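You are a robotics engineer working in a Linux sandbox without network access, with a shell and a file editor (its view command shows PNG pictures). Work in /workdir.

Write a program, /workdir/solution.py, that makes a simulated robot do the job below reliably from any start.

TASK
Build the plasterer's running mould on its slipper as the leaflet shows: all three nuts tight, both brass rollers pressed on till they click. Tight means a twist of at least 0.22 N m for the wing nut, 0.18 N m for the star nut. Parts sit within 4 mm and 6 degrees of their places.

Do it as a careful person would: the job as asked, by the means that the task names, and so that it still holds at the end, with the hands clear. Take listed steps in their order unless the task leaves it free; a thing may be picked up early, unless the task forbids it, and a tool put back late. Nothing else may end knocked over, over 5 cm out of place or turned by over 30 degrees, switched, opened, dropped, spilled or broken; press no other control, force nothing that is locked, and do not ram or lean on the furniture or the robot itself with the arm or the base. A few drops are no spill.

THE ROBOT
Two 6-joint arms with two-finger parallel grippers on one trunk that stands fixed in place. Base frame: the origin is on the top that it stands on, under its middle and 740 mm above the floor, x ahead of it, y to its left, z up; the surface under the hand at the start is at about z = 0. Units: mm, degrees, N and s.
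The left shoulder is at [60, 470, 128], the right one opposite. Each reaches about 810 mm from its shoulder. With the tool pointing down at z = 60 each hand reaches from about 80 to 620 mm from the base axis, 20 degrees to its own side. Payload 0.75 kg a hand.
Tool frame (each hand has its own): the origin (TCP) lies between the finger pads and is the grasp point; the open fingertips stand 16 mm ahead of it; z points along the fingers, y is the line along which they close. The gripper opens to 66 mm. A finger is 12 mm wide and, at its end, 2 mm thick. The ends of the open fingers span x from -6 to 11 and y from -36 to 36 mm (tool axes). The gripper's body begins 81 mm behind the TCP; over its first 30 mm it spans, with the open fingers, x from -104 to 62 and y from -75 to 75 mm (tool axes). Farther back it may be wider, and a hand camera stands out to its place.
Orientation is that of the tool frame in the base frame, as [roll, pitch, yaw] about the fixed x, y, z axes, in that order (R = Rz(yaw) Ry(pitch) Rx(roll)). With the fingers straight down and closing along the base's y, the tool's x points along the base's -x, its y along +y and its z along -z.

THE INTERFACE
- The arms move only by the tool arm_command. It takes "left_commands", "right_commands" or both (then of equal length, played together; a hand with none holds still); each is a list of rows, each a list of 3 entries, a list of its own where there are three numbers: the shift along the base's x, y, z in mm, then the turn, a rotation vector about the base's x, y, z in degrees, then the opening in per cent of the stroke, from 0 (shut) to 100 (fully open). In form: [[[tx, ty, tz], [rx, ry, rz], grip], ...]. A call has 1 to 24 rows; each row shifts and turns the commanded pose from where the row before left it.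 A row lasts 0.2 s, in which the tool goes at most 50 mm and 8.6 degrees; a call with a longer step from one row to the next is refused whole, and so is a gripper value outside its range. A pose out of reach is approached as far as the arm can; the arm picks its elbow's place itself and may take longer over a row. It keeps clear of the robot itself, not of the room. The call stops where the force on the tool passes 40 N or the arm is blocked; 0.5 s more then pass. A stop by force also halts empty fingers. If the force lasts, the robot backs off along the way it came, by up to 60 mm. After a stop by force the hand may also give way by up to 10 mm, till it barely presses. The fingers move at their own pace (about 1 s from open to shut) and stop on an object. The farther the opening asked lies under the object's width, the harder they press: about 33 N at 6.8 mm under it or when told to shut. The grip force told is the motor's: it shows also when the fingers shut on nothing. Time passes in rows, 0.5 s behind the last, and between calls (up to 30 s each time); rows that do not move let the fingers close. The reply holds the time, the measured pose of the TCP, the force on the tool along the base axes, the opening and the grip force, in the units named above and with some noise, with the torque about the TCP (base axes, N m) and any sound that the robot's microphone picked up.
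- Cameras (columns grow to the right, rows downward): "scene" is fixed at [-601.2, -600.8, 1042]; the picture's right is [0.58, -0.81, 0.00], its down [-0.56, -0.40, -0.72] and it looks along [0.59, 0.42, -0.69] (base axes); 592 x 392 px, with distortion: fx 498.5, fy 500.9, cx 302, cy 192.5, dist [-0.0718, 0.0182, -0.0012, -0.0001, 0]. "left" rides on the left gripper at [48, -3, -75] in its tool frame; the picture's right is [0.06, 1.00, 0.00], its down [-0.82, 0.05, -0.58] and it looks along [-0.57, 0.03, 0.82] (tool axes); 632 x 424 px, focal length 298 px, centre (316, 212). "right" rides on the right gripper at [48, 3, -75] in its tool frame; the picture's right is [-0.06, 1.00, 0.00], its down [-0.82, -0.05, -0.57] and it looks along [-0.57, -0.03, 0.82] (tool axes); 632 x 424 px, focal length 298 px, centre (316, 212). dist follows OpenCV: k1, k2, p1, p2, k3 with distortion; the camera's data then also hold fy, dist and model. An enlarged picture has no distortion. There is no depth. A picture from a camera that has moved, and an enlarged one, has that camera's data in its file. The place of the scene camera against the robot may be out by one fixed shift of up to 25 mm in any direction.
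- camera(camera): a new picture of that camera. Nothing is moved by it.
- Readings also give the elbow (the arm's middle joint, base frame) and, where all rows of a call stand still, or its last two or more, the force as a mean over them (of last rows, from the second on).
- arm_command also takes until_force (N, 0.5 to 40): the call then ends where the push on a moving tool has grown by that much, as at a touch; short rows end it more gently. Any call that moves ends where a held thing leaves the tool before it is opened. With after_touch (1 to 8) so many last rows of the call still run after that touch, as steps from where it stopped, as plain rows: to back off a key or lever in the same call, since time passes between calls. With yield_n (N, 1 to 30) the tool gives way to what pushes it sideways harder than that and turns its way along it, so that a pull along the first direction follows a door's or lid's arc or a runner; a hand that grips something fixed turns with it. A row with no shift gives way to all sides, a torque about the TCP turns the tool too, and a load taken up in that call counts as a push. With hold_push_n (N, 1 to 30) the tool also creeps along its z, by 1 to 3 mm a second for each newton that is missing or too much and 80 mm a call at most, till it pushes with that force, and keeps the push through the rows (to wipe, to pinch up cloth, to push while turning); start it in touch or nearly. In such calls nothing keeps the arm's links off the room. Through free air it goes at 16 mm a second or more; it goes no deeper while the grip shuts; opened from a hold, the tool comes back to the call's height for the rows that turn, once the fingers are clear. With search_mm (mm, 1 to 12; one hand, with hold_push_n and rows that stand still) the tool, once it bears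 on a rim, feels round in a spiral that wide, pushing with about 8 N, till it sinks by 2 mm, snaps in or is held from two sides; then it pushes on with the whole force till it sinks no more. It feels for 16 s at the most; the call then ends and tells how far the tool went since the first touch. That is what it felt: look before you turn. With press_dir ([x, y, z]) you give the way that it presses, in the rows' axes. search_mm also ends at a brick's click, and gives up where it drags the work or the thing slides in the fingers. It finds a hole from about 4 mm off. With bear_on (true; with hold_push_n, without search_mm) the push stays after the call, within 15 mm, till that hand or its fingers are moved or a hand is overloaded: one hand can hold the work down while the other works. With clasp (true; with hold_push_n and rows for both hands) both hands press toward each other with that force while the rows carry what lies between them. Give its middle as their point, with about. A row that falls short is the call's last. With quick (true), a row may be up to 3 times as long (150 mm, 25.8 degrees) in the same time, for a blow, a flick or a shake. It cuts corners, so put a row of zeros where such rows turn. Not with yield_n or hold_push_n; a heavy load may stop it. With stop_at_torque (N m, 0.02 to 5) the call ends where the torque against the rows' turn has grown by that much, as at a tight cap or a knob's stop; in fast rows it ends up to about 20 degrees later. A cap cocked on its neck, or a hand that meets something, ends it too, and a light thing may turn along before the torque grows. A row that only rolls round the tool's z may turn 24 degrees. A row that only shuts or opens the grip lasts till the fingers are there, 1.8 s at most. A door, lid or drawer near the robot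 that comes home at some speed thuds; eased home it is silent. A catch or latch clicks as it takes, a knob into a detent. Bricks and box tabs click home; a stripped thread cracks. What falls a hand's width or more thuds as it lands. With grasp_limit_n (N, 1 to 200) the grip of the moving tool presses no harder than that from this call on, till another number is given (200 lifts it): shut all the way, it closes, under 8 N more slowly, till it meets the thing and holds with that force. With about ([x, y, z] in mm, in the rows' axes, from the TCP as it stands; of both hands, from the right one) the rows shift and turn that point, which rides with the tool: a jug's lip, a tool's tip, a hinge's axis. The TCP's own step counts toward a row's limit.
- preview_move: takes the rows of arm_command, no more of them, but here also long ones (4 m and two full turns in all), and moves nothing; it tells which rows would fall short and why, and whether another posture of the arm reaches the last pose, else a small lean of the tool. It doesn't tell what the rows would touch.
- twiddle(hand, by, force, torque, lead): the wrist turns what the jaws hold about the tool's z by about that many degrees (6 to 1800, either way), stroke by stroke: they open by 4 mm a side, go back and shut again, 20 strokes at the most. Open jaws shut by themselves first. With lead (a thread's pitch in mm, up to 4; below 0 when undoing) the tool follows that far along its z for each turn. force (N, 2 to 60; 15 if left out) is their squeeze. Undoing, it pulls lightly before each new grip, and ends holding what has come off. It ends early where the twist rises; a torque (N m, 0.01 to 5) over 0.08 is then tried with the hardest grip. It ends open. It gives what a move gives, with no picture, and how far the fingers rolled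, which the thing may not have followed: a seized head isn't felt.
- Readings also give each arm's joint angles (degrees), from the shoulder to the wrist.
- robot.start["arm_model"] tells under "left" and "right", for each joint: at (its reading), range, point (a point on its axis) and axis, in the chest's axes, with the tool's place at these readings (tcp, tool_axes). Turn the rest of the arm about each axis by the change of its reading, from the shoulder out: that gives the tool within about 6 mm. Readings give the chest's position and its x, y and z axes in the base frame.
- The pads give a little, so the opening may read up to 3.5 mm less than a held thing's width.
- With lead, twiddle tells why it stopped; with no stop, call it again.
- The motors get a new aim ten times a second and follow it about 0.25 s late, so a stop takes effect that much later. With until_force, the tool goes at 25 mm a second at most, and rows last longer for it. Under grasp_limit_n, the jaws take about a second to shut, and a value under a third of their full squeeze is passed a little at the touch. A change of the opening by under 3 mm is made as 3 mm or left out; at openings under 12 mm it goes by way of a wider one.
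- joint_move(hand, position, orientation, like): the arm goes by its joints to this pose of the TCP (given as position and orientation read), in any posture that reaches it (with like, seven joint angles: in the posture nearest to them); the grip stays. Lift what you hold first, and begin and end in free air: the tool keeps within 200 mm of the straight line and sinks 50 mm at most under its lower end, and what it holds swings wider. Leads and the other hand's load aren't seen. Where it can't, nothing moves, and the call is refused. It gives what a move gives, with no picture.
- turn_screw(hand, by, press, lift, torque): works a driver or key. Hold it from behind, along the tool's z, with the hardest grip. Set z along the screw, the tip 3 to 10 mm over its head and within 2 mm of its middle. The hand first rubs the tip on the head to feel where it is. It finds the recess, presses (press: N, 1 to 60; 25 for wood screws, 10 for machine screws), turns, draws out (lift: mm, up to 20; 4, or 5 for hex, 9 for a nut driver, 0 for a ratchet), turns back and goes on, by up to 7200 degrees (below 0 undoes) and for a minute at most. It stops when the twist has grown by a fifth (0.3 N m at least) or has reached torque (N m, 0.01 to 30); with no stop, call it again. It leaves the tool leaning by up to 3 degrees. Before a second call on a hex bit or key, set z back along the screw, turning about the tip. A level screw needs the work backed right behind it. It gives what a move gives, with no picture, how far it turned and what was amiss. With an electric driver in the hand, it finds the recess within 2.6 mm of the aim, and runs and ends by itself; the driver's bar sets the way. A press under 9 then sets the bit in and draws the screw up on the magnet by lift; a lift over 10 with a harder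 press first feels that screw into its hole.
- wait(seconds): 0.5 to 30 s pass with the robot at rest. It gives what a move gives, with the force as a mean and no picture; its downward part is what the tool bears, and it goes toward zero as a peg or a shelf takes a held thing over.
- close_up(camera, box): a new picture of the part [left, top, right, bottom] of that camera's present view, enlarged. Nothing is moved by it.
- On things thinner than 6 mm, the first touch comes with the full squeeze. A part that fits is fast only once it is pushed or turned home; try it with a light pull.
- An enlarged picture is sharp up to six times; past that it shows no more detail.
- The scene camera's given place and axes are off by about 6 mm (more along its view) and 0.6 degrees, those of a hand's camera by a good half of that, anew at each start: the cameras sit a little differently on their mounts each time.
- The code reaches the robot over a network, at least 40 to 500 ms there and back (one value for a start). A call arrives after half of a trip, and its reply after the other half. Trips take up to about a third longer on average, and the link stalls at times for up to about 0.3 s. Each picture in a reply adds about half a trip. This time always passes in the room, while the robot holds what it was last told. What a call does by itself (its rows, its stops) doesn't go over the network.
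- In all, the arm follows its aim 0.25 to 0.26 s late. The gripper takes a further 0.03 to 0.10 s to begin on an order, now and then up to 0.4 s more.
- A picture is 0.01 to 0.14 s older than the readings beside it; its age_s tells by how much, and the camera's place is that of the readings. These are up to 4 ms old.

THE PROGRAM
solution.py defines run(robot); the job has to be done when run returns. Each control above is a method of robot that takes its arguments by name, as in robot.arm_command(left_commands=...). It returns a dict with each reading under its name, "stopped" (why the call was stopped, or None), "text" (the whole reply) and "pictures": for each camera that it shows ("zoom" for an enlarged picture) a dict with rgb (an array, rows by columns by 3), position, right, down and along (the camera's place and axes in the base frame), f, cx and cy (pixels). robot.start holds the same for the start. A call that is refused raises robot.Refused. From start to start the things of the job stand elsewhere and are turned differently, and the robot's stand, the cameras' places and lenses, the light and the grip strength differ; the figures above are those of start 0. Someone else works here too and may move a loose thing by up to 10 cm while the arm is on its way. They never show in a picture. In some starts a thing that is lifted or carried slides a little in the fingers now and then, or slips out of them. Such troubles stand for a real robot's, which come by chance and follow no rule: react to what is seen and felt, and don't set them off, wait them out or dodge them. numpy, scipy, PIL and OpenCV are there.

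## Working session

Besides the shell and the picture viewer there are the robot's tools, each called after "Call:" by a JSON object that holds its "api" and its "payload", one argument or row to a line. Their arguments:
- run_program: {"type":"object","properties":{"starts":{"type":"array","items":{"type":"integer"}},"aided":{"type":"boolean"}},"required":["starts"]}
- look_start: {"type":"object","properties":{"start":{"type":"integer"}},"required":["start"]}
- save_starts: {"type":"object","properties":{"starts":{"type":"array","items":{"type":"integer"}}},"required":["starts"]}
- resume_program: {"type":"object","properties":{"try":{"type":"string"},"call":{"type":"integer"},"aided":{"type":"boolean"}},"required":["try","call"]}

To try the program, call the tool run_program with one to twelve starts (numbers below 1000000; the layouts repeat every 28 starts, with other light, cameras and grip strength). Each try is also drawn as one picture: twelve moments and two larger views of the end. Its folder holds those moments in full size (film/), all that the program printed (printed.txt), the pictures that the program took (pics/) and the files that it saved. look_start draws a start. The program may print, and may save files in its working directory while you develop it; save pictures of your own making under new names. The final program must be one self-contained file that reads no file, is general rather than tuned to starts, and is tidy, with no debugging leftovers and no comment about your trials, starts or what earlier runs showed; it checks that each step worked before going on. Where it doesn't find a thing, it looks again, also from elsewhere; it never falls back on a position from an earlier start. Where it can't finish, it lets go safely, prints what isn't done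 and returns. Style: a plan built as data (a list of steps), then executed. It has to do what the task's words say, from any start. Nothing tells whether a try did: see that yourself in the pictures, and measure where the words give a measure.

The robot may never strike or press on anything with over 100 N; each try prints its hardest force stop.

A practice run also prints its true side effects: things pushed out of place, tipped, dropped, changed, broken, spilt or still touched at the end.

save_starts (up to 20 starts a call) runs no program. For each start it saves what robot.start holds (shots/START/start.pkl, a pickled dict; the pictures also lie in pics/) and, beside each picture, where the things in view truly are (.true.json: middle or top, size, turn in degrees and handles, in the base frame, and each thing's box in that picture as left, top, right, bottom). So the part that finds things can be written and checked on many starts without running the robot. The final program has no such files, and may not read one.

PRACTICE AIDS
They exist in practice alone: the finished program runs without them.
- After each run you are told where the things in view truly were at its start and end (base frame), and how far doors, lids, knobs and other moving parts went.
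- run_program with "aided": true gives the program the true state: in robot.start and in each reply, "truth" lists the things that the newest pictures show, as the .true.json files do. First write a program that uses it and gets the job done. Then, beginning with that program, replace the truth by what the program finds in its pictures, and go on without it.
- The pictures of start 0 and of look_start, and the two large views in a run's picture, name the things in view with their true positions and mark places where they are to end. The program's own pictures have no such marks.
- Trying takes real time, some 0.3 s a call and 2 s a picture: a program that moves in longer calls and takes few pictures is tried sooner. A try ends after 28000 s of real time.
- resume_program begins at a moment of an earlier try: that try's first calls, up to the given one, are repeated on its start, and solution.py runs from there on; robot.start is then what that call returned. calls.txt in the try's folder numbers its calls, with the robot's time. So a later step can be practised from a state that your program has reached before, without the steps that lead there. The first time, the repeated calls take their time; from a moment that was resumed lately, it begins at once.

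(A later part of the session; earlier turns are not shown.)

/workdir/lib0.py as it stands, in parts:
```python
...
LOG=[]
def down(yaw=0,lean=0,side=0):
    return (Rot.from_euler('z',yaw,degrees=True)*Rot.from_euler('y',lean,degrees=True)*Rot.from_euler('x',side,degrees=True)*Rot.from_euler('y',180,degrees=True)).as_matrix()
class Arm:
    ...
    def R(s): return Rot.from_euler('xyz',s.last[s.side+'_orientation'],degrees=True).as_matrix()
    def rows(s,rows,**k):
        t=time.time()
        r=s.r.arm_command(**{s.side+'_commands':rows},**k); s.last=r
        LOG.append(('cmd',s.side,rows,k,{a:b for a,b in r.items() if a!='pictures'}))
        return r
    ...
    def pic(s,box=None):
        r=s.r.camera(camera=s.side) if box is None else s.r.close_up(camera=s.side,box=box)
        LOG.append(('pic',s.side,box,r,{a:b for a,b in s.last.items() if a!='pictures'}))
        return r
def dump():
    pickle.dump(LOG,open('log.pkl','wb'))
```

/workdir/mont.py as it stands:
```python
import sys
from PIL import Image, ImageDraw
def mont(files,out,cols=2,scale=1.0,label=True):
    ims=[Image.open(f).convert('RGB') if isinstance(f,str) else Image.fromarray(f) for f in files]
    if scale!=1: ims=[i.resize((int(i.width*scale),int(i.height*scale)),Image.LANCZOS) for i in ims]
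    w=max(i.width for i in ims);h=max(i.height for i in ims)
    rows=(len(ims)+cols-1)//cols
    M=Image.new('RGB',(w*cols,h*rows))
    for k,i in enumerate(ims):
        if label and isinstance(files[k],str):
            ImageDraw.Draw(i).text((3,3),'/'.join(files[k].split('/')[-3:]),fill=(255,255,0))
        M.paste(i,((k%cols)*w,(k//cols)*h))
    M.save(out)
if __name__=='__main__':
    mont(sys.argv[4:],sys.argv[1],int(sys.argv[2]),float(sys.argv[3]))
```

View /workdir/v/a.png

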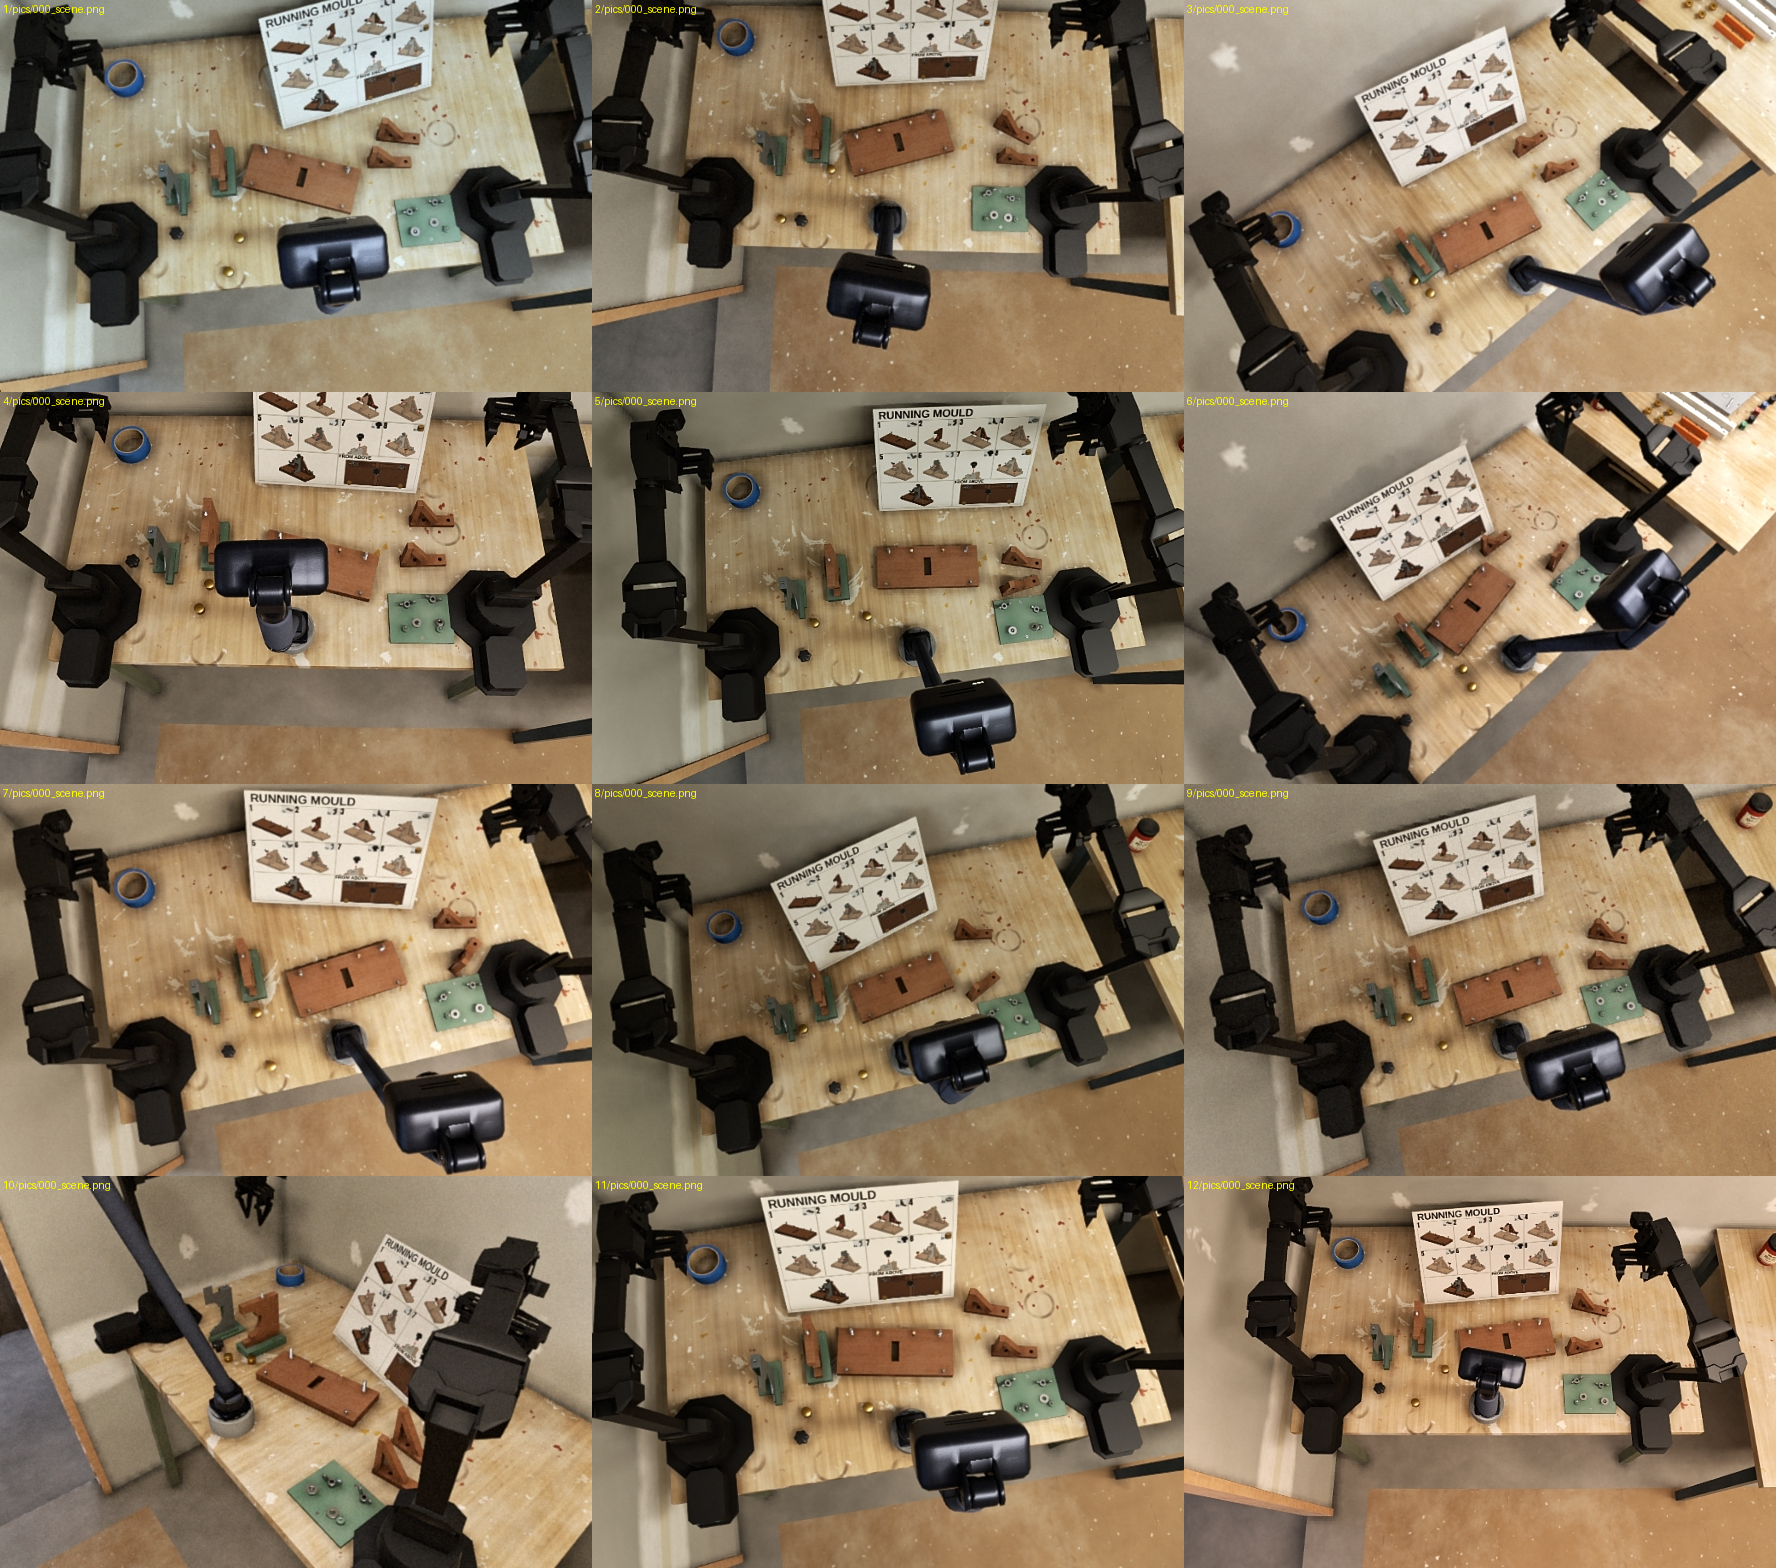

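View /workdir/runs/003_start2/film.png

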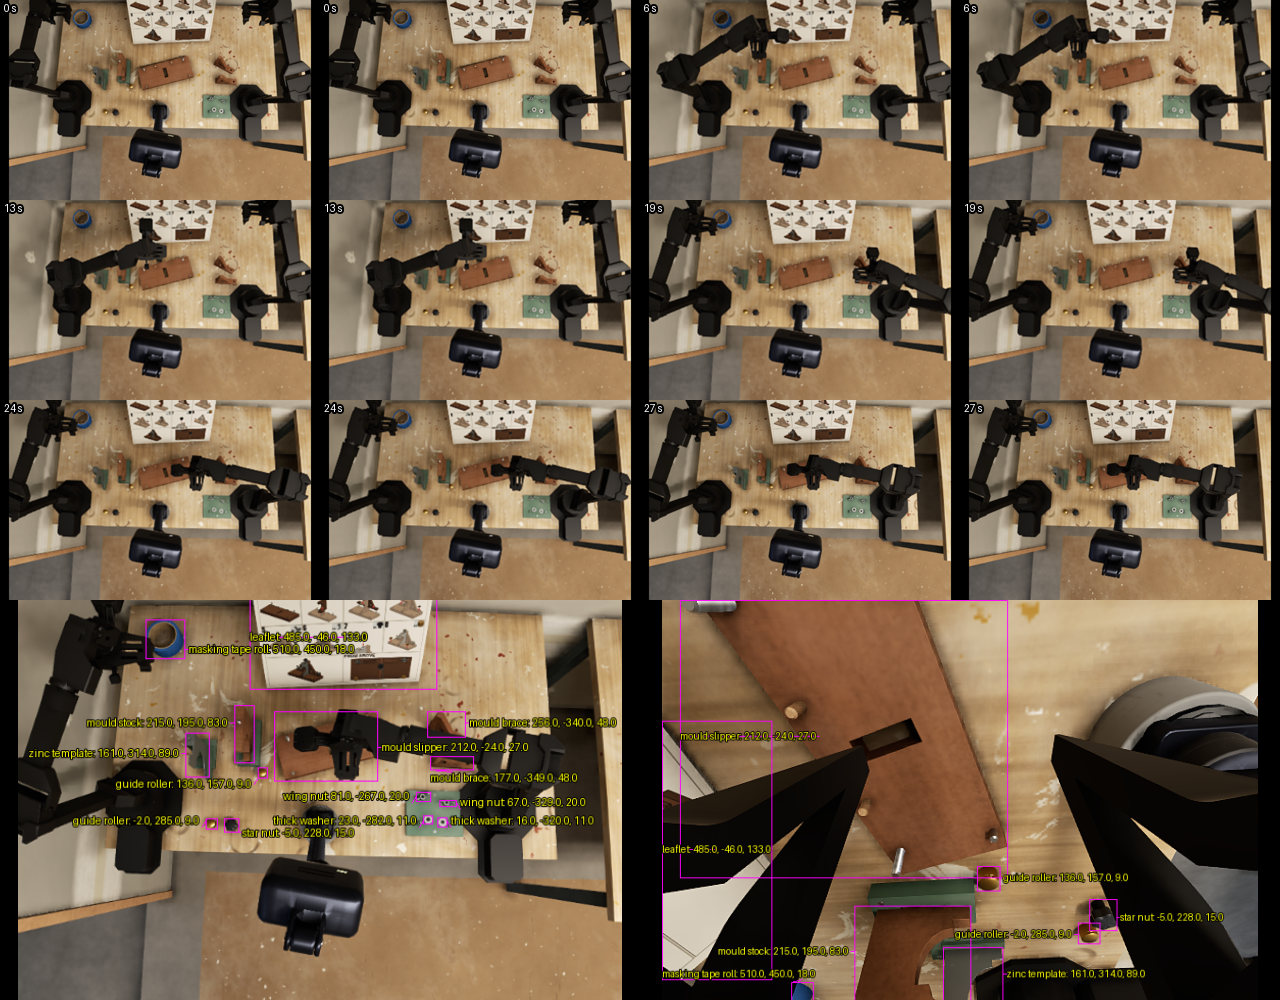

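```bash
cd /workdir; python3 mont.py v/a.png 3 0.9 runs/003_start2/pics/0{03,06,08,12,15,18,21,25,28}_*.png
```

```text
(no output)
```

View /workdir/v/a.png

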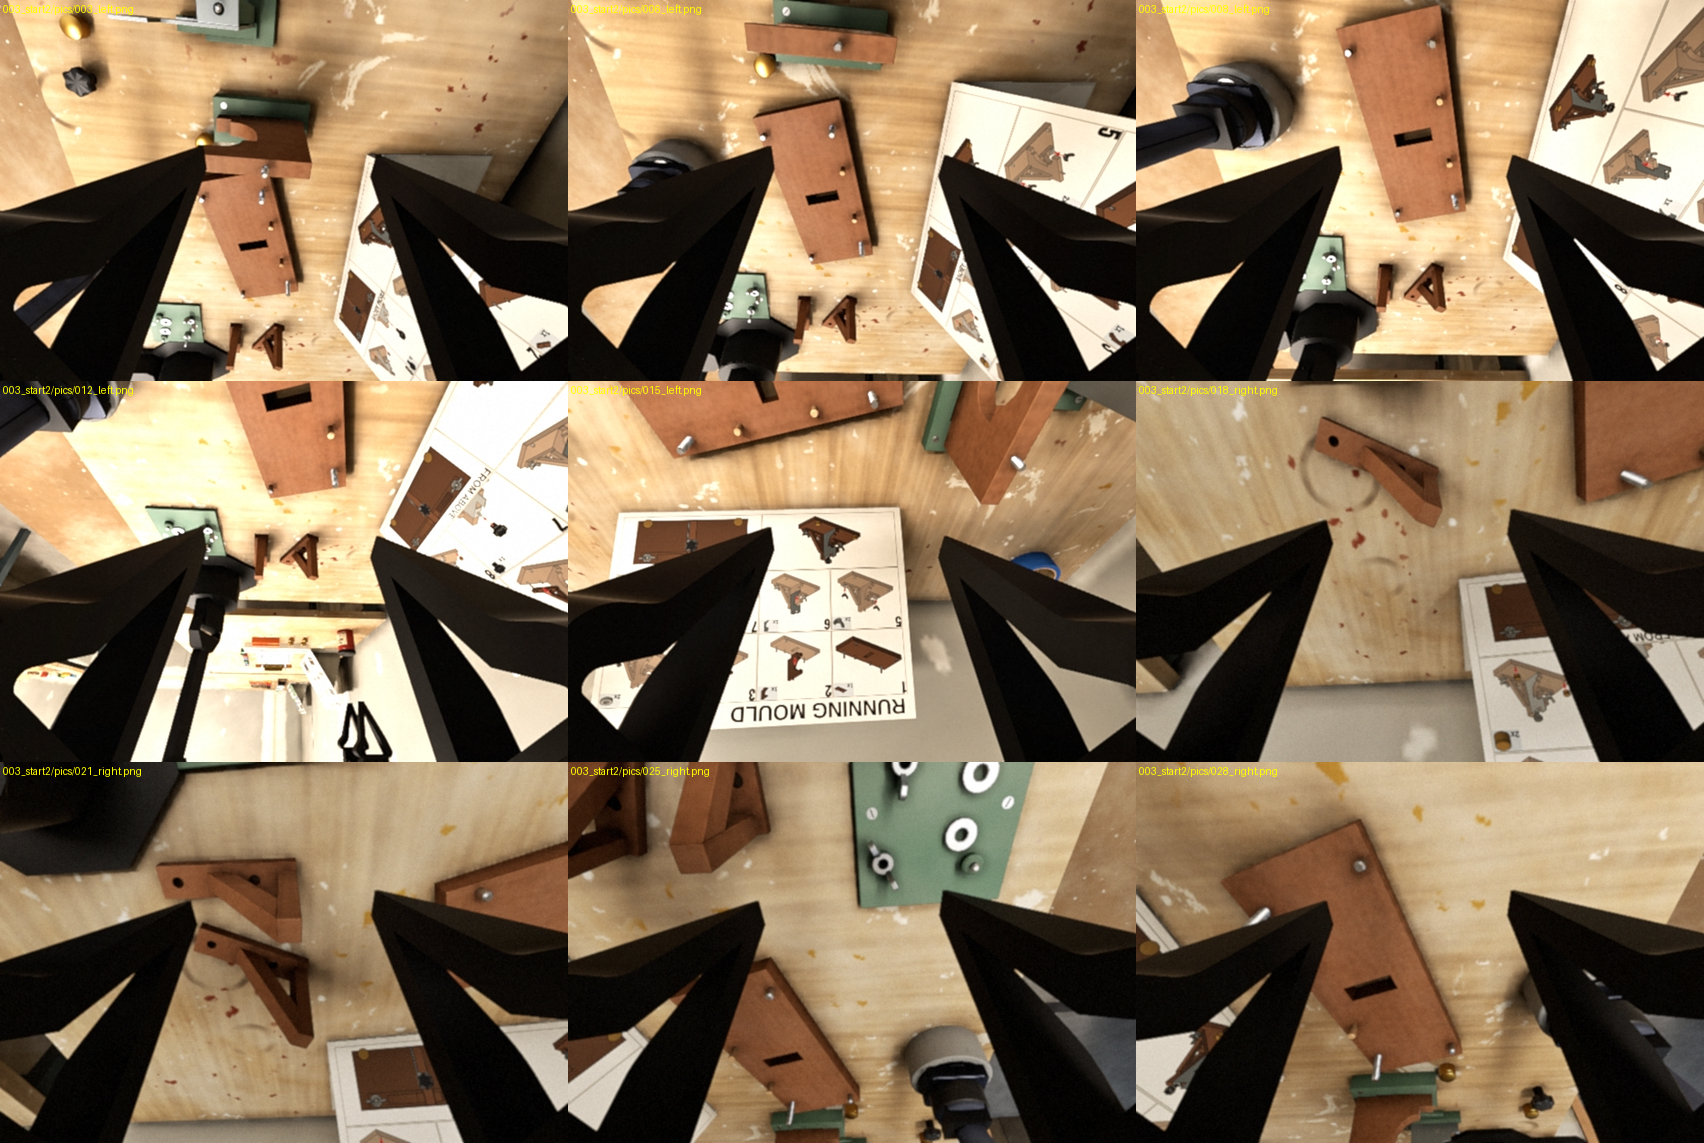

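```bash
cd /workdir; cat >> lib0.py <<'E'
def proj(pic,P):
    d=np.atleast_2d(P)-pic['position'];z=d@pic['along']
    return np.c_[pic['cx']+pic['f']*(d@pic['right'])/z,pic['cy']+pic['f']*(d@pic['down'])/z],z
def zoom_at(robot,cam,pic,P,size):
    uv,z=proj(pic,P);u,v=uv[0];H,W=pic['rgb'].shape[:2]
    h=min(max(size*pic['f']/z[0],H/6),H);w=h*W/H
    u=np.clip(u,w/2,W-w/2);v=np.clip(v,h/2,H-h/2)
    r=robot.close_up(camera=cam,box=[int(u-w/2),int(v-h/2),int(u+w/2),int(v+h/2)])
    LOG.append(('zoom',cam,list(P),r,None))
    return r
def truth(robot,name):
    return [t for t in robot.start['truth'] if name in t['name']]
def settle(A,p,R,n=3):
    for i in range(n):
        d=np.array(p)-A.p;w=Rot.from_matrix(R@A.R.T).as_rotvec(degrees=True)
        if np.linalg.norm(d)<1 and np.linalg.norm(w)<.5: break
        k=int(max(1,np.ceil(np.linalg.norm(d)/35),np.ceil(np.linalg.norm(w)/8)))
        m=k
        while m>0:
            r=A.rows([[list(d/k),list(w/k),A.g]]*min(m,24));m-=24
        if np.linalg.norm(np.array(p)-A.p)>15: break
    print(A.side,'settle',np.round(p),'err',(A.p-p).round(1),Rot.from_matrix(A.R@R.T).as_rotvec(degrees=True).round(1),A.last[A.side+'_joint angles'],A.last['stopped'])
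E
cat lib0.py > solution.py; cat >> solution.py <<'E'
def run(robot):
    L=Arm(robot,'left');R=Arm(robot,'right')
    def view(A,p,Rm,targets):
        settle(A,p,Rm,1); pic=A.pic()['pictures'][A.side]
        for P,s in targets: zoom_at(robot,A.side,pic,P,s)
    st=[215,195,85];tp=[161,314,90];tt=[175,310,150]
    view(L,[330,440,200],down(0),[])
    view(L,[190,430,220],down(-90),[(tp,220),(tt,70)])
    view(L,[260,380,230],down(-135),[(tp,220),(tt,70)])
    view(L,[280,310,220],down(-180),[(tp,220),(tt,70),(st,220)])
    view(L,[260,280,230],down(-90),[])
    view(L,[180,285,220],down(-90),[(tt,70),(st,220)])
    view(L,[200,160,220],down(-90),[([215,195,150],130)])
    view(L,[150,200,230],down(0),[(st,220)])
    view(L,[90,220,230],down(20),[(tp,220),(tt,70)])
    view(L,[150,200,260],down(60),[(tp,220),(tt,70)])
    view(L,[180,200,260],down(90),[(tp,220),(tt,70)])
    view(L,[90,220,230],down(0),[])
    sn=truth(robot,'star')[0]['centre'];ro=truth(robot,'roller')[1]['centre']
    view(L,[10,240,230],down(-90),[])
    view(L,[0,230,100],down(-90),[(sn,60),(ro,50)])
    view(L,[10,240,230],down(-90),[])
    view(L,[330,400,260],down(-90),[])
    sl=truth(robot,'slipper')[0]['centre']
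    b=truth(robot,'brace');w=truth(robot,'wing');wa=truth(robot,'washer')
    view(R,[250,-250,180],down(45),[])
    view(R,[210,-80,180],down(90),[(sl,250),(st,220)])
    view(R,[200,-30,100],down(90),[(sl,80),(st,220),([221,90,35],50),([150,80,25],40)])
    view(R,[200,-200,180],down(90),[])
    view(R,[130,-290,150],down(0),[(b[0]['centre'],130),(b[1]['centre'],130)])
    view(R,[60,-270,150],down(90),[(w[0]['centre'],50),(wa[0]['centre'],50)])
    view(R,[55,-275,70],down(90),[(w[0]['centre'],50),(wa[0]['centre'],50),([12,-260,15],40)])
    view(R,[50,-270,70],down(0),[(w[0]['centre'],50)])
    view(R,[100,-250,180],down(0),[])
    dump()
E
```

```text
(no output)
```

Call:
{"api": "run_program", "payload": {
  "starts": [2],
  "aided": true
}}

```text
start 2: the program ran to its end; ended at 48 s after 83 calls; force stops 0; side effects: none; picture: runs/004_start2/film.png
truly, at the start (base frame, mm): mould slipper middle [212.0, -24.0, 27.0], turned -74.0 degrees; mould stock middle [215.0, 195.0, 83.0], turned -90.0 degrees; zinc template middle [161.0, 314.0, 89.0], turned -90.0 degrees; mould brace middle [177.0, -349.0, 48.0], turned -92.0 degrees; thick washer middle [23.0, -282.0, 11.0], turned -101.0 degrees; mould brace middle [256.0, -340.0, 48.0], turned -117.0 degrees; thick washer middle [16.0, -320.0, 11.0], turned -88.0 degrees; wing nut middle [81.0, -267.0, 20.0], turned -61.0 degrees; guide roller middle [136.0, 157.0, 9.0], turned -88.0 degrees; wing nut middle [67.0, -329.0, 20.0], turned -98.0 degrees; guide roller middle [-2.0, 285.0, 9.0], turned -76.0 degrees; star nut middle [-5.0, 228.0, 15.0], turned -63.0 degrees; masking tape roll middle [510.0, 450.0, 18.0], turned -90.0 degrees; leaflet middle [485.0, -46.0, 133.0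], turned -86.0 degrees
truly, at the end (base frame, mm): mould slipper middle [212.0, -24.0, 27.0], turned -74.0 degrees; mould stock middle [215.0, 195.0, 83.0], turned -90.0 degrees; zinc template middle [161.0, 314.0, 89.0], turned -90.0 degrees; mould brace middle [177.0, -349.0, 48.0], turned -92.0 degrees; thick washer middle [23.0, -282.0, 11.0], turned -101.0 degrees; mould brace middle [256.0, -340.0, 48.0], turned -117.0 degrees; thick washer middle [16.0, -320.0, 11.0], turned -88.0 degrees; wing nut middle [81.0, -267.0, 20.0], turned -61.0 degrees; guide roller middle [136.0, 157.0, 9.0], turned -88.0 degrees; wing nut middle [67.0, -329.0, 20.0], turned -98.0 degrees; guide roller middle [-2.0, 285.0, 9.0], turned -76.0 degrees; star nut middle [-5.0, 228.0, 15.0], turned -63.0 degrees; masking tape roll middle [510.0, 450.0, 18.0], turned -90.0 degrees; leaflet middle [485.0, -46.0, 133.0], turned -86.0 degrees
.7, 87.6, -144.9] None
left settle [260 280 230] err [ 3.1 -1.3 -1.4] [ 1.6  0.1 -0.5] [44.1, -14.4, 0.0, 105.4, -1.1, 90.2, -46.5] None
left settle [180 285 220] err [ 3.1 -2.1  2.1] [ 0.2 -0.4  0.3] [57.1, -25.7, 0.0, 116.1, -0.5, 89.5, -32.6] None
left settle [200 160 220] err [-3.4  4.2 -3.3] [0.4 0.  0.1] [66.0, -4.3, 0.0, 97.2, -0.2, 87.5, -23.9] None
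left settle [150 200 230] err [ 1.7 -6.4  2.1] [ 1.2 -0.5 -0.4] [72.2, -12.2, 0.0, 102.6, -0.8, 90.6, 71.7] None
left settle [ 90 220 230] err [ 37.1 -15.2   2.3] [  1.   -0.6 -12.2] [76.4, -15.7, 0.0, 105.9, -0.9, 90.6, 84.1] None
left settle [150 200 260] err [-2.6  1.9 -1.4] [ 0.5 -0.7 -0.5] [72.6, -14.3, 0.0, 99.5, -0.8, 95.0, 131.9] None
left settle [180 200 260] err [ 1.1  1.7 -0.5] [ 0.3 -0.2  0.1] [65.9, -12.0, 0.0, 97.1, -0.2, 95.0, 155.9] None
left settle [ 90 220 230] err [30.  -9.2  9.5] [ 0.7  0.6 28.1] [76.5, -17.1, 0.0, 105.8, 0.6, 92.0, 104.6] None
left settle [ 10 240 230] err [109.9 -29.1   9.4] [ 1.200e+00 -1.000e-01  1.181e+02] [76.5, -17.1, 0.0, 105.8, 0.7, 92.0, 104.6] None
left settle [  0 230 100] err [119.9 -19.  139.3] [ 1.200e+00 -1.000e-01  1.181e+02] [76.5, -17.1, 0.0, 105.8, 0.7, 92.0, 104.6] None
left settle [ 10 240 230] err [109.8 -28.9   9.2] [ 1.200e+00 -1.000e-01  1.181e+02] [76.5, -17.2, 0.0, 105.9, 0.7, 92.0, 104.6] None
left settle [330 400 260] err [-3.2 -0.1  0.4] [ 0.6  2.3 -0.2] [14.7, -14.0, 0.0, 98.9, 0.0, 97.5, -75.5] None
right settle [ 250 -250  180] err [-1.  -1.8  4.3] [ 0.4 -0.1 -0.3] [48.9, -12.9, 0.0, 112.4, 0.2, 80.1, 4.2] None
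right settle [210 -80 180] err [ 0.7 -1.3 -6.2] [-0.5  0.3  0.1] [68.8, 12.1, 0.0, 84.7, 0.1, 83.8, -21.4] None
right settle [200 -30 100] err [-0.9 -2.8  0.2] [-0.5  0.3  0.4] [72.3, 23.0, 0.0, 82.7, 0.2, 74.9, -18.2] None
right settle [ 200 -200  180] err [0.5 7.4 1.5] [ 0.6 -0.2 -0.2] [63.1, -8.7, 0.0, 108.8, 0.1, 79.3, -26.8] None
right settle [ 130 -290  150] err [ 0.4 -1.2  3. ] [-0.8 -0.7  0.4] [69.4, -30.1, 0.0, 132.5, -0.9, 78.1, 69.2] None
right settle [  60 -270  150] err [ 46.3 -15.    2.7] [ -0.3  -0.9 -60.1] [76.7, -30.4, 0.0, 132.9, -0.7, 78.1, 46.9] None
right settle [  55 -275   70] err [ 51.2 -10.1  82.6] [ -0.3  -0.9 -59.3] [76.7, -30.4, 0.0, 132.9, -0.7, 78.1, 46.2] None
right settle [  50 -270   70] err [ 56.1 -15.2  82.6] [-0.9 -0.3 30.7] [76.7, -30.4, 0.0, 132.9, -0.7, 78.1, 46.2] None
right settle [ 100 -250  180] err [  5.9 -35.1 -27.5] [-0.9 -0.3 30.6] [76.8, -30.4, 0.0, 132.9, -0.7, 78.1, 46.3] None
```

```bash
cd /workdir; cat lib0.py > solution.py; cat >> solution.py <<'E'
def run(robot):
    L=Arm(robot,'left');R=Arm(robot,'right')
    for A,sg in((R,1),):
        for az in (70,75,80,85,90,100,110,120,140,170,-80,-100):
          for rad,z in((230,150),(230,30),(330,250)):
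            p=np.array([60+rad*np.cos(np.radians(az)),-sg*470+sg*rad*np.sin(np.radians(az)),z])
            Rm=down(sg*az)
            d=p-A.p;w=Rot.from_matrix(Rm@A.R.T).as_rotvec(degrees=True)
            r=robot.preview_move(**{A.side+'_commands':[[list(d),list(w),100]]})
            print(az,rad,z,r['text'])
    print(r)
    for p in ([12,-260,150],[40,-260,150],[-40,-260,150]):
      try:
        r=robot.joint_move(hand='right',position=p,orientation=[180,0,-90]);print(r['text'])
      except robot.Refused as e: print('refused',e)
E
cd runs/004_start2/pics; ls *zoom.png *left.png *right.png | tr '\n' ' '
```

```text
000_left.png 000_right.png 002_left.png 004_left.png 005_zoom.png 006_zoom.png 009_left.png 010_zoom.png 011_zoom.png 013_left.png 014_zoom.png 015_zoom.png 016_zoom.png 019_left.png 021_left.png 022_zoom.png 023_zoom.png 025_left.png 026_zoom.png 029_left.png 030_zoom.png 032_left.png 033_zoom.png 034_zoom.png 036_left.png 037_zoom.png 038_zoom.png 041_left.png 042_zoom.png 043_zoom.png 045_left.png 047_left.png 049_left.png 050_zoom.png 051_zoom.png 054_left.png 056_left.png 059_right.png 061_right.png 062_zoom.png 063_zoom.png 065_right.png 066_zoom.png 067_zoom.png 068_zoom.png 069_zoom.png 072_right.png 074_right.png 075_zoom.png 076_zoom.png 078_right.png 079_zoom.png 081_zoom.png 083_right.png 084_zoom.png 085_zoom.png 086_zoom.png 088_right.png 089_zoom.png 091_right.png 
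```

Call:
{"api": "run_program", "payload": {
  "starts": [2]
}}

```text
start 2: the program ran to its end; ended at 2 s after 39 calls; force stops 0; side effects: none; picture: runs/005_start2/film.png
truly, at the start (base frame, mm): mould slipper middle [212.0, -24.0, 27.0], turned -74.0 degrees; mould stock middle [215.0, 195.0, 83.0], turned -90.0 degrees; zinc template middle [161.0, 314.0, 89.0], turned -90.0 degrees; mould brace middle [177.0, -349.0, 48.0], turned -92.0 degrees; thick washer middle [23.0, -282.0, 11.0], turned -101.0 degrees; mould brace middle [256.0, -340.0, 48.0], turned -117.0 degrees; thick washer middle [16.0, -320.0, 11.0], turned -88.0 degrees; wing nut middle [81.0, -267.0, 20.0], turned -61.0 degrees; guide roller middle [136.0, 157.0, 9.0], turned -88.0 degrees; wing nut middle [67.0, -329.0, 20.0], turned -98.0 degrees; guide roller middle [-2.0, 285.0, 9.0], turned -76.0 degrees; star nut middle [-5.0, 228.0, 15.0], turned -63.0 degrees; masking tape roll middle [510.0, 450.0, 18.0], turned -90.0 degrees; leaflet middle [485.0, -46.0, 133.0], turned -86.0 degrees
truly, at the end (base frame, mm): mould slipper middle [212.0, -24.0, 27.0], turned -74.0 degrees; mould stock middle [215.0, 195.0, 83.0], turned -90.0 degrees; zinc template middle [161.0, 314.0, 89.0], turned -90.0 degrees; mould brace middle [177.0, -349.0, 48.0], turned -92.0 degrees; thick washer middle [23.0, -282.0, 11.0], turned -101.0 degrees; mould brace middle [256.0, -340.0, 48.0], turned -117.0 degrees; thick washer middle [16.0, -320.0, 11.0], turned -88.0 degrees; wing nut middle [81.0, -267.0, 20.0], turned -61.0 degrees; guide roller middle [136.0, 157.0, 9.0], turned -88.0 degrees; wing nut middle [67.0, -329.0, 20.0], turned -98.0 degrees;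 guide roller middle [-2.0, 285.0, 9.0], turned -76.0 degrees; star nut middle [-5.0, 228.0, 15.0], turned -63.0 degrees; masking tape roll middle [510.0, 450.0, 18.0], turned -90.0 degrees; leaflet middle [485.0, -46.0, 133.0], turned -86.0 degrees
l short: row 1 (row 1: the arm would meet the robot's body; short by 297.0 mm and 73.0 degrees; no clear posture reaches the last pose from here)
170 230 150 right hand would fall short: row 1 (row 1: the arm would meet the robot's body; short by 251.0 mm and 77.0 degrees; no clear posture reaches the last pose from here)
170 230 30 right hand would fall short: row 1 (row 1: the arm would meet the robot's body; short by 272.0 mm and 77.0 degrees; no clear posture reaches the last pose from here)
170 330 250 right hand would fall short: row 1 (row 1: the arm would meet the robot's body; short by 344.0 mm and 93.0 degrees; no clear posture reaches the last pose from here)
-80 230 150 right hand would fall short: row 1 (row 1: the arm would meet the robot's body; short by 72.0 mm and 13.0 degrees; no clear posture reaches the last pose from here; it does with the tool turned by [-5.0, 30.0, 0.0] degrees about the base axes)
-80 230 30 right hand would fall short: row 1 (row 1: the arm would meet the robot's body; short by 81.0 mm and 13.0 degrees; no clear posture reaches the last pose from here; it does with the tool turned by [-5.0, 30.0, 0.0] degrees about the base axes)
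-80 330 250 right hand would fall short: row 1 (row 1: the arm would meet the robot's body; short by 104.0 mm and 17.0 degrees; no clear posture reaches the last pose from here; it does with the tool turned by [-5.0, 30.0, 0.0] degrees about the base axes)
-100 230 150 right hand would fall short: row 1 (row 1: the arm would meet the robot's body; short by 147.0 mm and 30.0 degrees; no clear posture reaches the last pose from here)
-100 230 30 right hand would fall short: row 1 (row 1: the arm would meet the robot's body; short by 163.0 mm and 30.0 degrees; no clear posture reaches the last pose from here)
-100 330 250 right hand would fall short: row 1 (row 1: the arm would meet the robot's body; short by 208.0 mm and 37.0 degrees; no clear posture reaches the last pose from here)
{'stopped': None, 'text': "right hand would fall short: row 1 (row 1: the arm would meet the robot's body; short by 208.0 mm and 37.0 degrees; no clear posture reaches the last pose from here)", 'right hand would fall short': "row 1 (row 1: the arm would meet the robot's body; short by 208.0 mm and 37.0 degrees; no clear posture reaches the last pose from here)", 'pictures': {}}
refused it found no way there; nothing moved
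refused it found no way there; nothing moved
refused it found no way there; nothing moved
```

```bash
cd /workdir; cat runs/005*/printed.txt
```

```text
70 230 150 every row is in reach
70 230 30 every row is in reach
70 330 250 every row is in reach
75 230 150 every row is in reach
75 230 30 every row is in reach
75 330 250 every row is in reach
80 230 150 right hand would fall short: row 1 (row 1: the arm would meet the robot's body; short by 15.0 mm and 4.0 degrees; no clear posture reaches the last pose from here; it does with the tool turned by [-9.0, 12.0, 0.0] degrees about the base axes)
80 230 30 right hand would fall short: row 1 (row 1: the arm would meet the robot's body; short by 19.0 mm and 4.0 degrees; no clear posture reaches the last pose from here; it does with the tool turned by [-9.0, 12.0, 0.0] degrees about the base axes)
80 330 250 right hand would fall short: row 1 (row 1: the arm would meet the robot's body; short by 22.0 mm and 5.0 degrees; no clear posture reaches the last pose from here; it does with the tool turned by [-9.0, 12.0, 0.0] degrees about the base axes)
85 230 150 right hand would fall short: row 1 (row 1: the arm would meet the robot's body; short by 39.0 mm and 10.0 degrees; no clear posture reaches the last pose from here; it does with the tool turned by [1.0, 15.0, 0.0] degrees about the base axes)
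85 230 30 right hand would fall short: row 1 (row 1: the arm would meet the robot's body; short by 47.0 mm and 10.0 degrees; no clear posture reaches the last pose from here; it does with the tool turned by [1.0, 15.0, 0.0] degrees about the base axes)
85 330 250 right hand would fall short: row 1 (row 1: the arm would meet the robot's body; short by 55.0 mm and 13.0 degrees; no clear posture reaches the last pose from here; it does with the tool turned by [1.0, 15.0, 0.0] degrees about the base axes)
90 230 150 right hand would fall short: row 1 (row 1: the arm would meet the robot's body; short by 60.0 mm and 15.0 degrees; no clear posture reaches the last pose from here; it does with the tool turned by [-21.0, 21.0, 0.0] degrees about the base axes)
90 230 30 right hand would fall short: row 1 (row 1: the arm would meet the robot's body; short by 71.0 mm and 15.0 degrees; no clear posture reaches the last pose from here; it does with the tool turned by [-21.0, 21.0, 0.0] degrees about the base axes)
90 330 250 right hand would fall short: row 1 (row 1: the arm would meet the robot's body; short by 85.0 mm and 19.0 degrees; no clear posture reaches the last pose from here; it does with the tool turned by [0.0, 30.0, 0.0] degrees about the base axes)
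100 230 150 right hand would fall short: row 1 (row 1: the arm would meet the robot's body; short by 100.0 mm and 26.0 degrees; no clear posture reaches the last pose from here; it does with the tool turned by [-5.0, 30.0, 0.0] degrees about the base axes)
100 230 30 right hand would fall short: row 1 (row 1: the arm would meet the robot's body; short by 115.0 mm and 26.0 degrees; no clear posture reaches the last pose from here; it does with the tool turned by [-5.0, 30.0, 0.0] degrees about the base axes)
100 330 250 right hand would fall short: row 1 (row 1: the arm would meet the robot's body; short by 141.0 mm and 33.0 degrees; no clear posture reaches the last pose from here)
110 230 150 right hand would fall short: row 1 (row 1: the arm would meet the robot's body; short by 137.0 mm and 35.0 degrees; no clear posture reaches the last pose from here)
110 230 30 right hand would fall short: row 1 (row 1: the arm would meet the robot's body; short by 156.0 mm and 35.0 degrees; no clear posture reaches the last pose from here)
110 330 250 right hand would fall short: row 1 (row 1: the arm would meet the robot's body; short by 189.0 mm and 44.0 degrees; no clear posture reaches the last pose from here)
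120 230 150 right hand would fall short: row 1 (row 1: the arm would meet the robot's body; short by 169.0 mm and 44.0 degrees; no clear posture reaches the last pose from here)
120 230 30 right hand would fall short: row 1 (row 1: the arm would meet the robot's body; short by 189.0 mm and 44.0 degrees; no clear posture reaches the last pose from here)
120 330 250 right hand would fall short: row 1 (row 1: the arm would meet the robot's body; short by 231.0 mm and 54.0 degrees; no clear posture reaches the last pose from here)
140 230 150 right hand would fall short: row 1 (row 1: the arm would meet the robot's body; short by 217.0 mm and 61.0 degrees; no clear posture reaches the last pose from here)
140 230 30 right hand would fall short: row 1 (row 1: the arm would meet the robot's body; short by 239.0 mm and 61.0 degrees; no clear posture reaches the last pose from here)
140 330 250 right hand would fall short: row 1 (row 1: the arm would meet the robot's body; short by 297.0 mm and 73.0 degrees; no clear posture reaches the last pose from here)
170 230 150 right hand would fall short: row 1 (row 1: the arm would meet the robot's body; short by 251.0 mm and 77.0 degrees; no clear posture reaches the last pose from here)
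170 230 30 right hand would fall short: row 1 (row 1: the arm would meet the robot's body; short by 272.0 mm and 77.0 degrees; no clear posture reaches the last pose from here)
170 330 250 right hand would fall short: row 1 (row 1: the arm would meet the robot's body; short by 344.0 mm and 93.0 degrees; no clear posture reaches the last pose from here)
-80 230 150 right hand would fall short: row 1 (row 1: the arm would meet the robot's body; short by 72.0 mm and 13.0 degrees; no clear posture reaches the last pose from here; it does with the tool turned by [-5.0, 30.0, 0.0] degrees about the base axes)
-80 230 30 right hand would fall short: row 1 (row 1: the arm would meet the robot's body; short by 81.0 mm and 13.0 degrees; no clear posture reaches the last pose from here; it does with the tool turned by [-5.0, 30.0, 0.0] degrees about the base axes)
-80 330 250 right hand would fall short: row 1 (row 1: the arm would meet the robot's body; short by 104.0 mm and 17.0 degrees; no clear posture reaches the last pose from here; it does with the tool turned by [-5.0, 30.0, 0.0] degrees about the base axes)
-100 230 150 right hand would fall short: row 1 (row 1: the arm would meet the robot's body; short by 147.0 mm and 30.0 degrees; no clear posture reaches the last pose from here)
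-100 230 30 right hand would fall short: row 1 (row 1: the arm would meet the robot's body; short by 163.0 mm and 30.0 degrees; no clear posture reaches the last pose from here)
-100 330 250 right hand would fall short: row 1 (row 1: the arm would meet the robot's body; short by 208.0 mm and 37.0 degrees; no clear posture reaches the last pose from here)
{'stopped': None, 'text': "right hand would fall short: row 1 (row 1: the arm would meet the robot's body; short by 208.0 mm and 37.0 degrees; no clear posture reaches the last pose from here)", 'right hand would fall short': "row 1 (row 1: the arm would meet the robot's body; short by 208.0 mm and 37.0 degrees; no clear posture reaches the last pose from here)", 'pictures': {}}
refused it found no way there; nothing moved
refused it found no way there; nothing moved
refused it found no way there; nothing moved
```

```bash
cd /workdir; P=runs/004_start2/pics; python3 mont.py v/a.png 3 0.9 $P/0{05,06,10,11,14,15,22,37,38,42,43,34}_zoom.png
```

```text
(no output)
```

View /workdir/v/a.png

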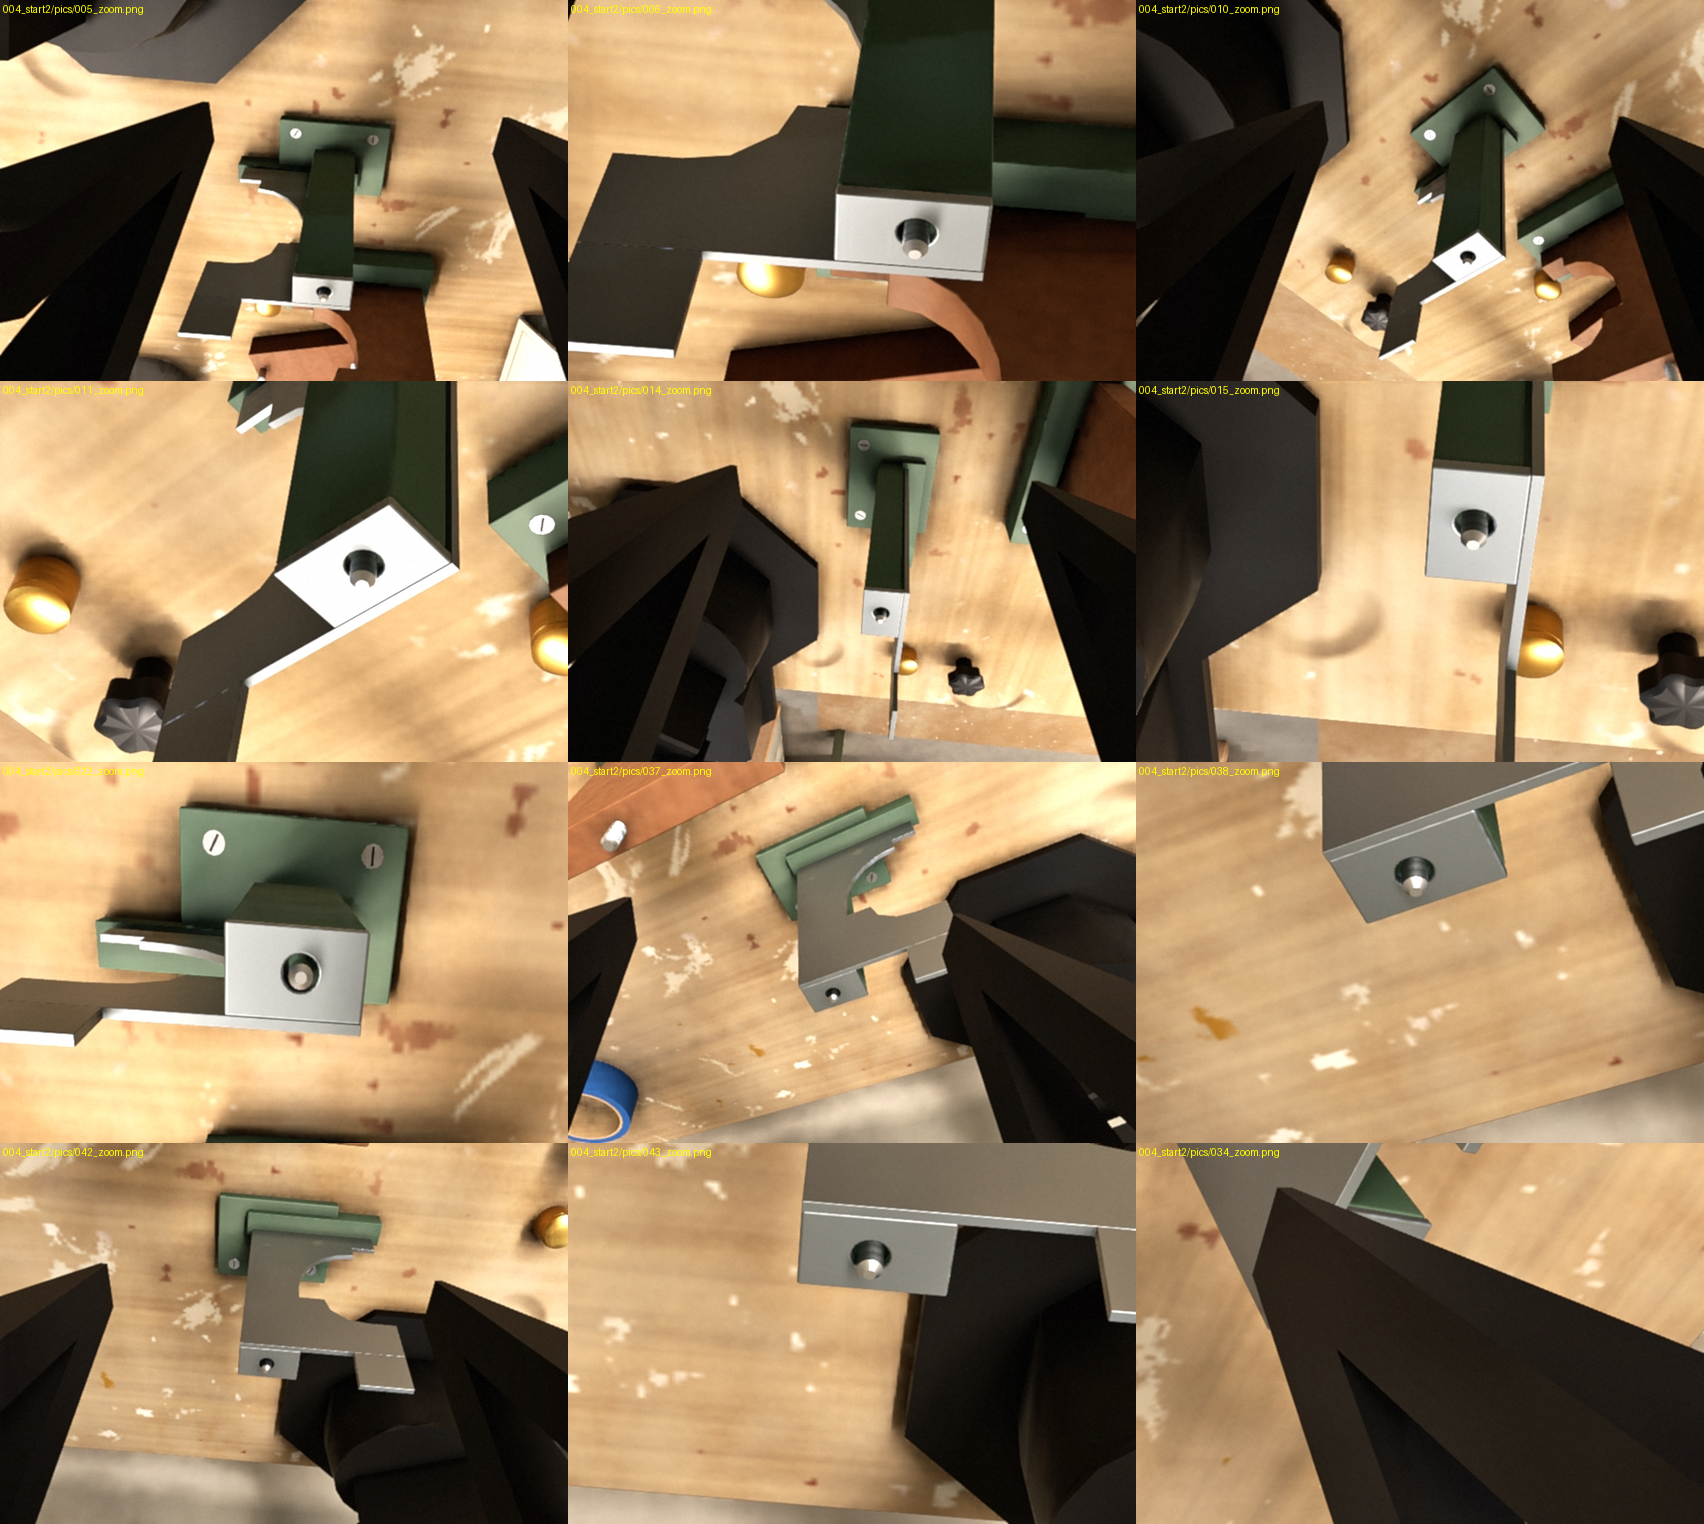

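```bash
cd /workdir; P=runs/004_start2/pics; python3 mont.py v/a.png 3 0.9 $P/0{23,26,30,62,63,66,67,68,69,75,76,79}_zoom.png
```

```text
(no output)
```

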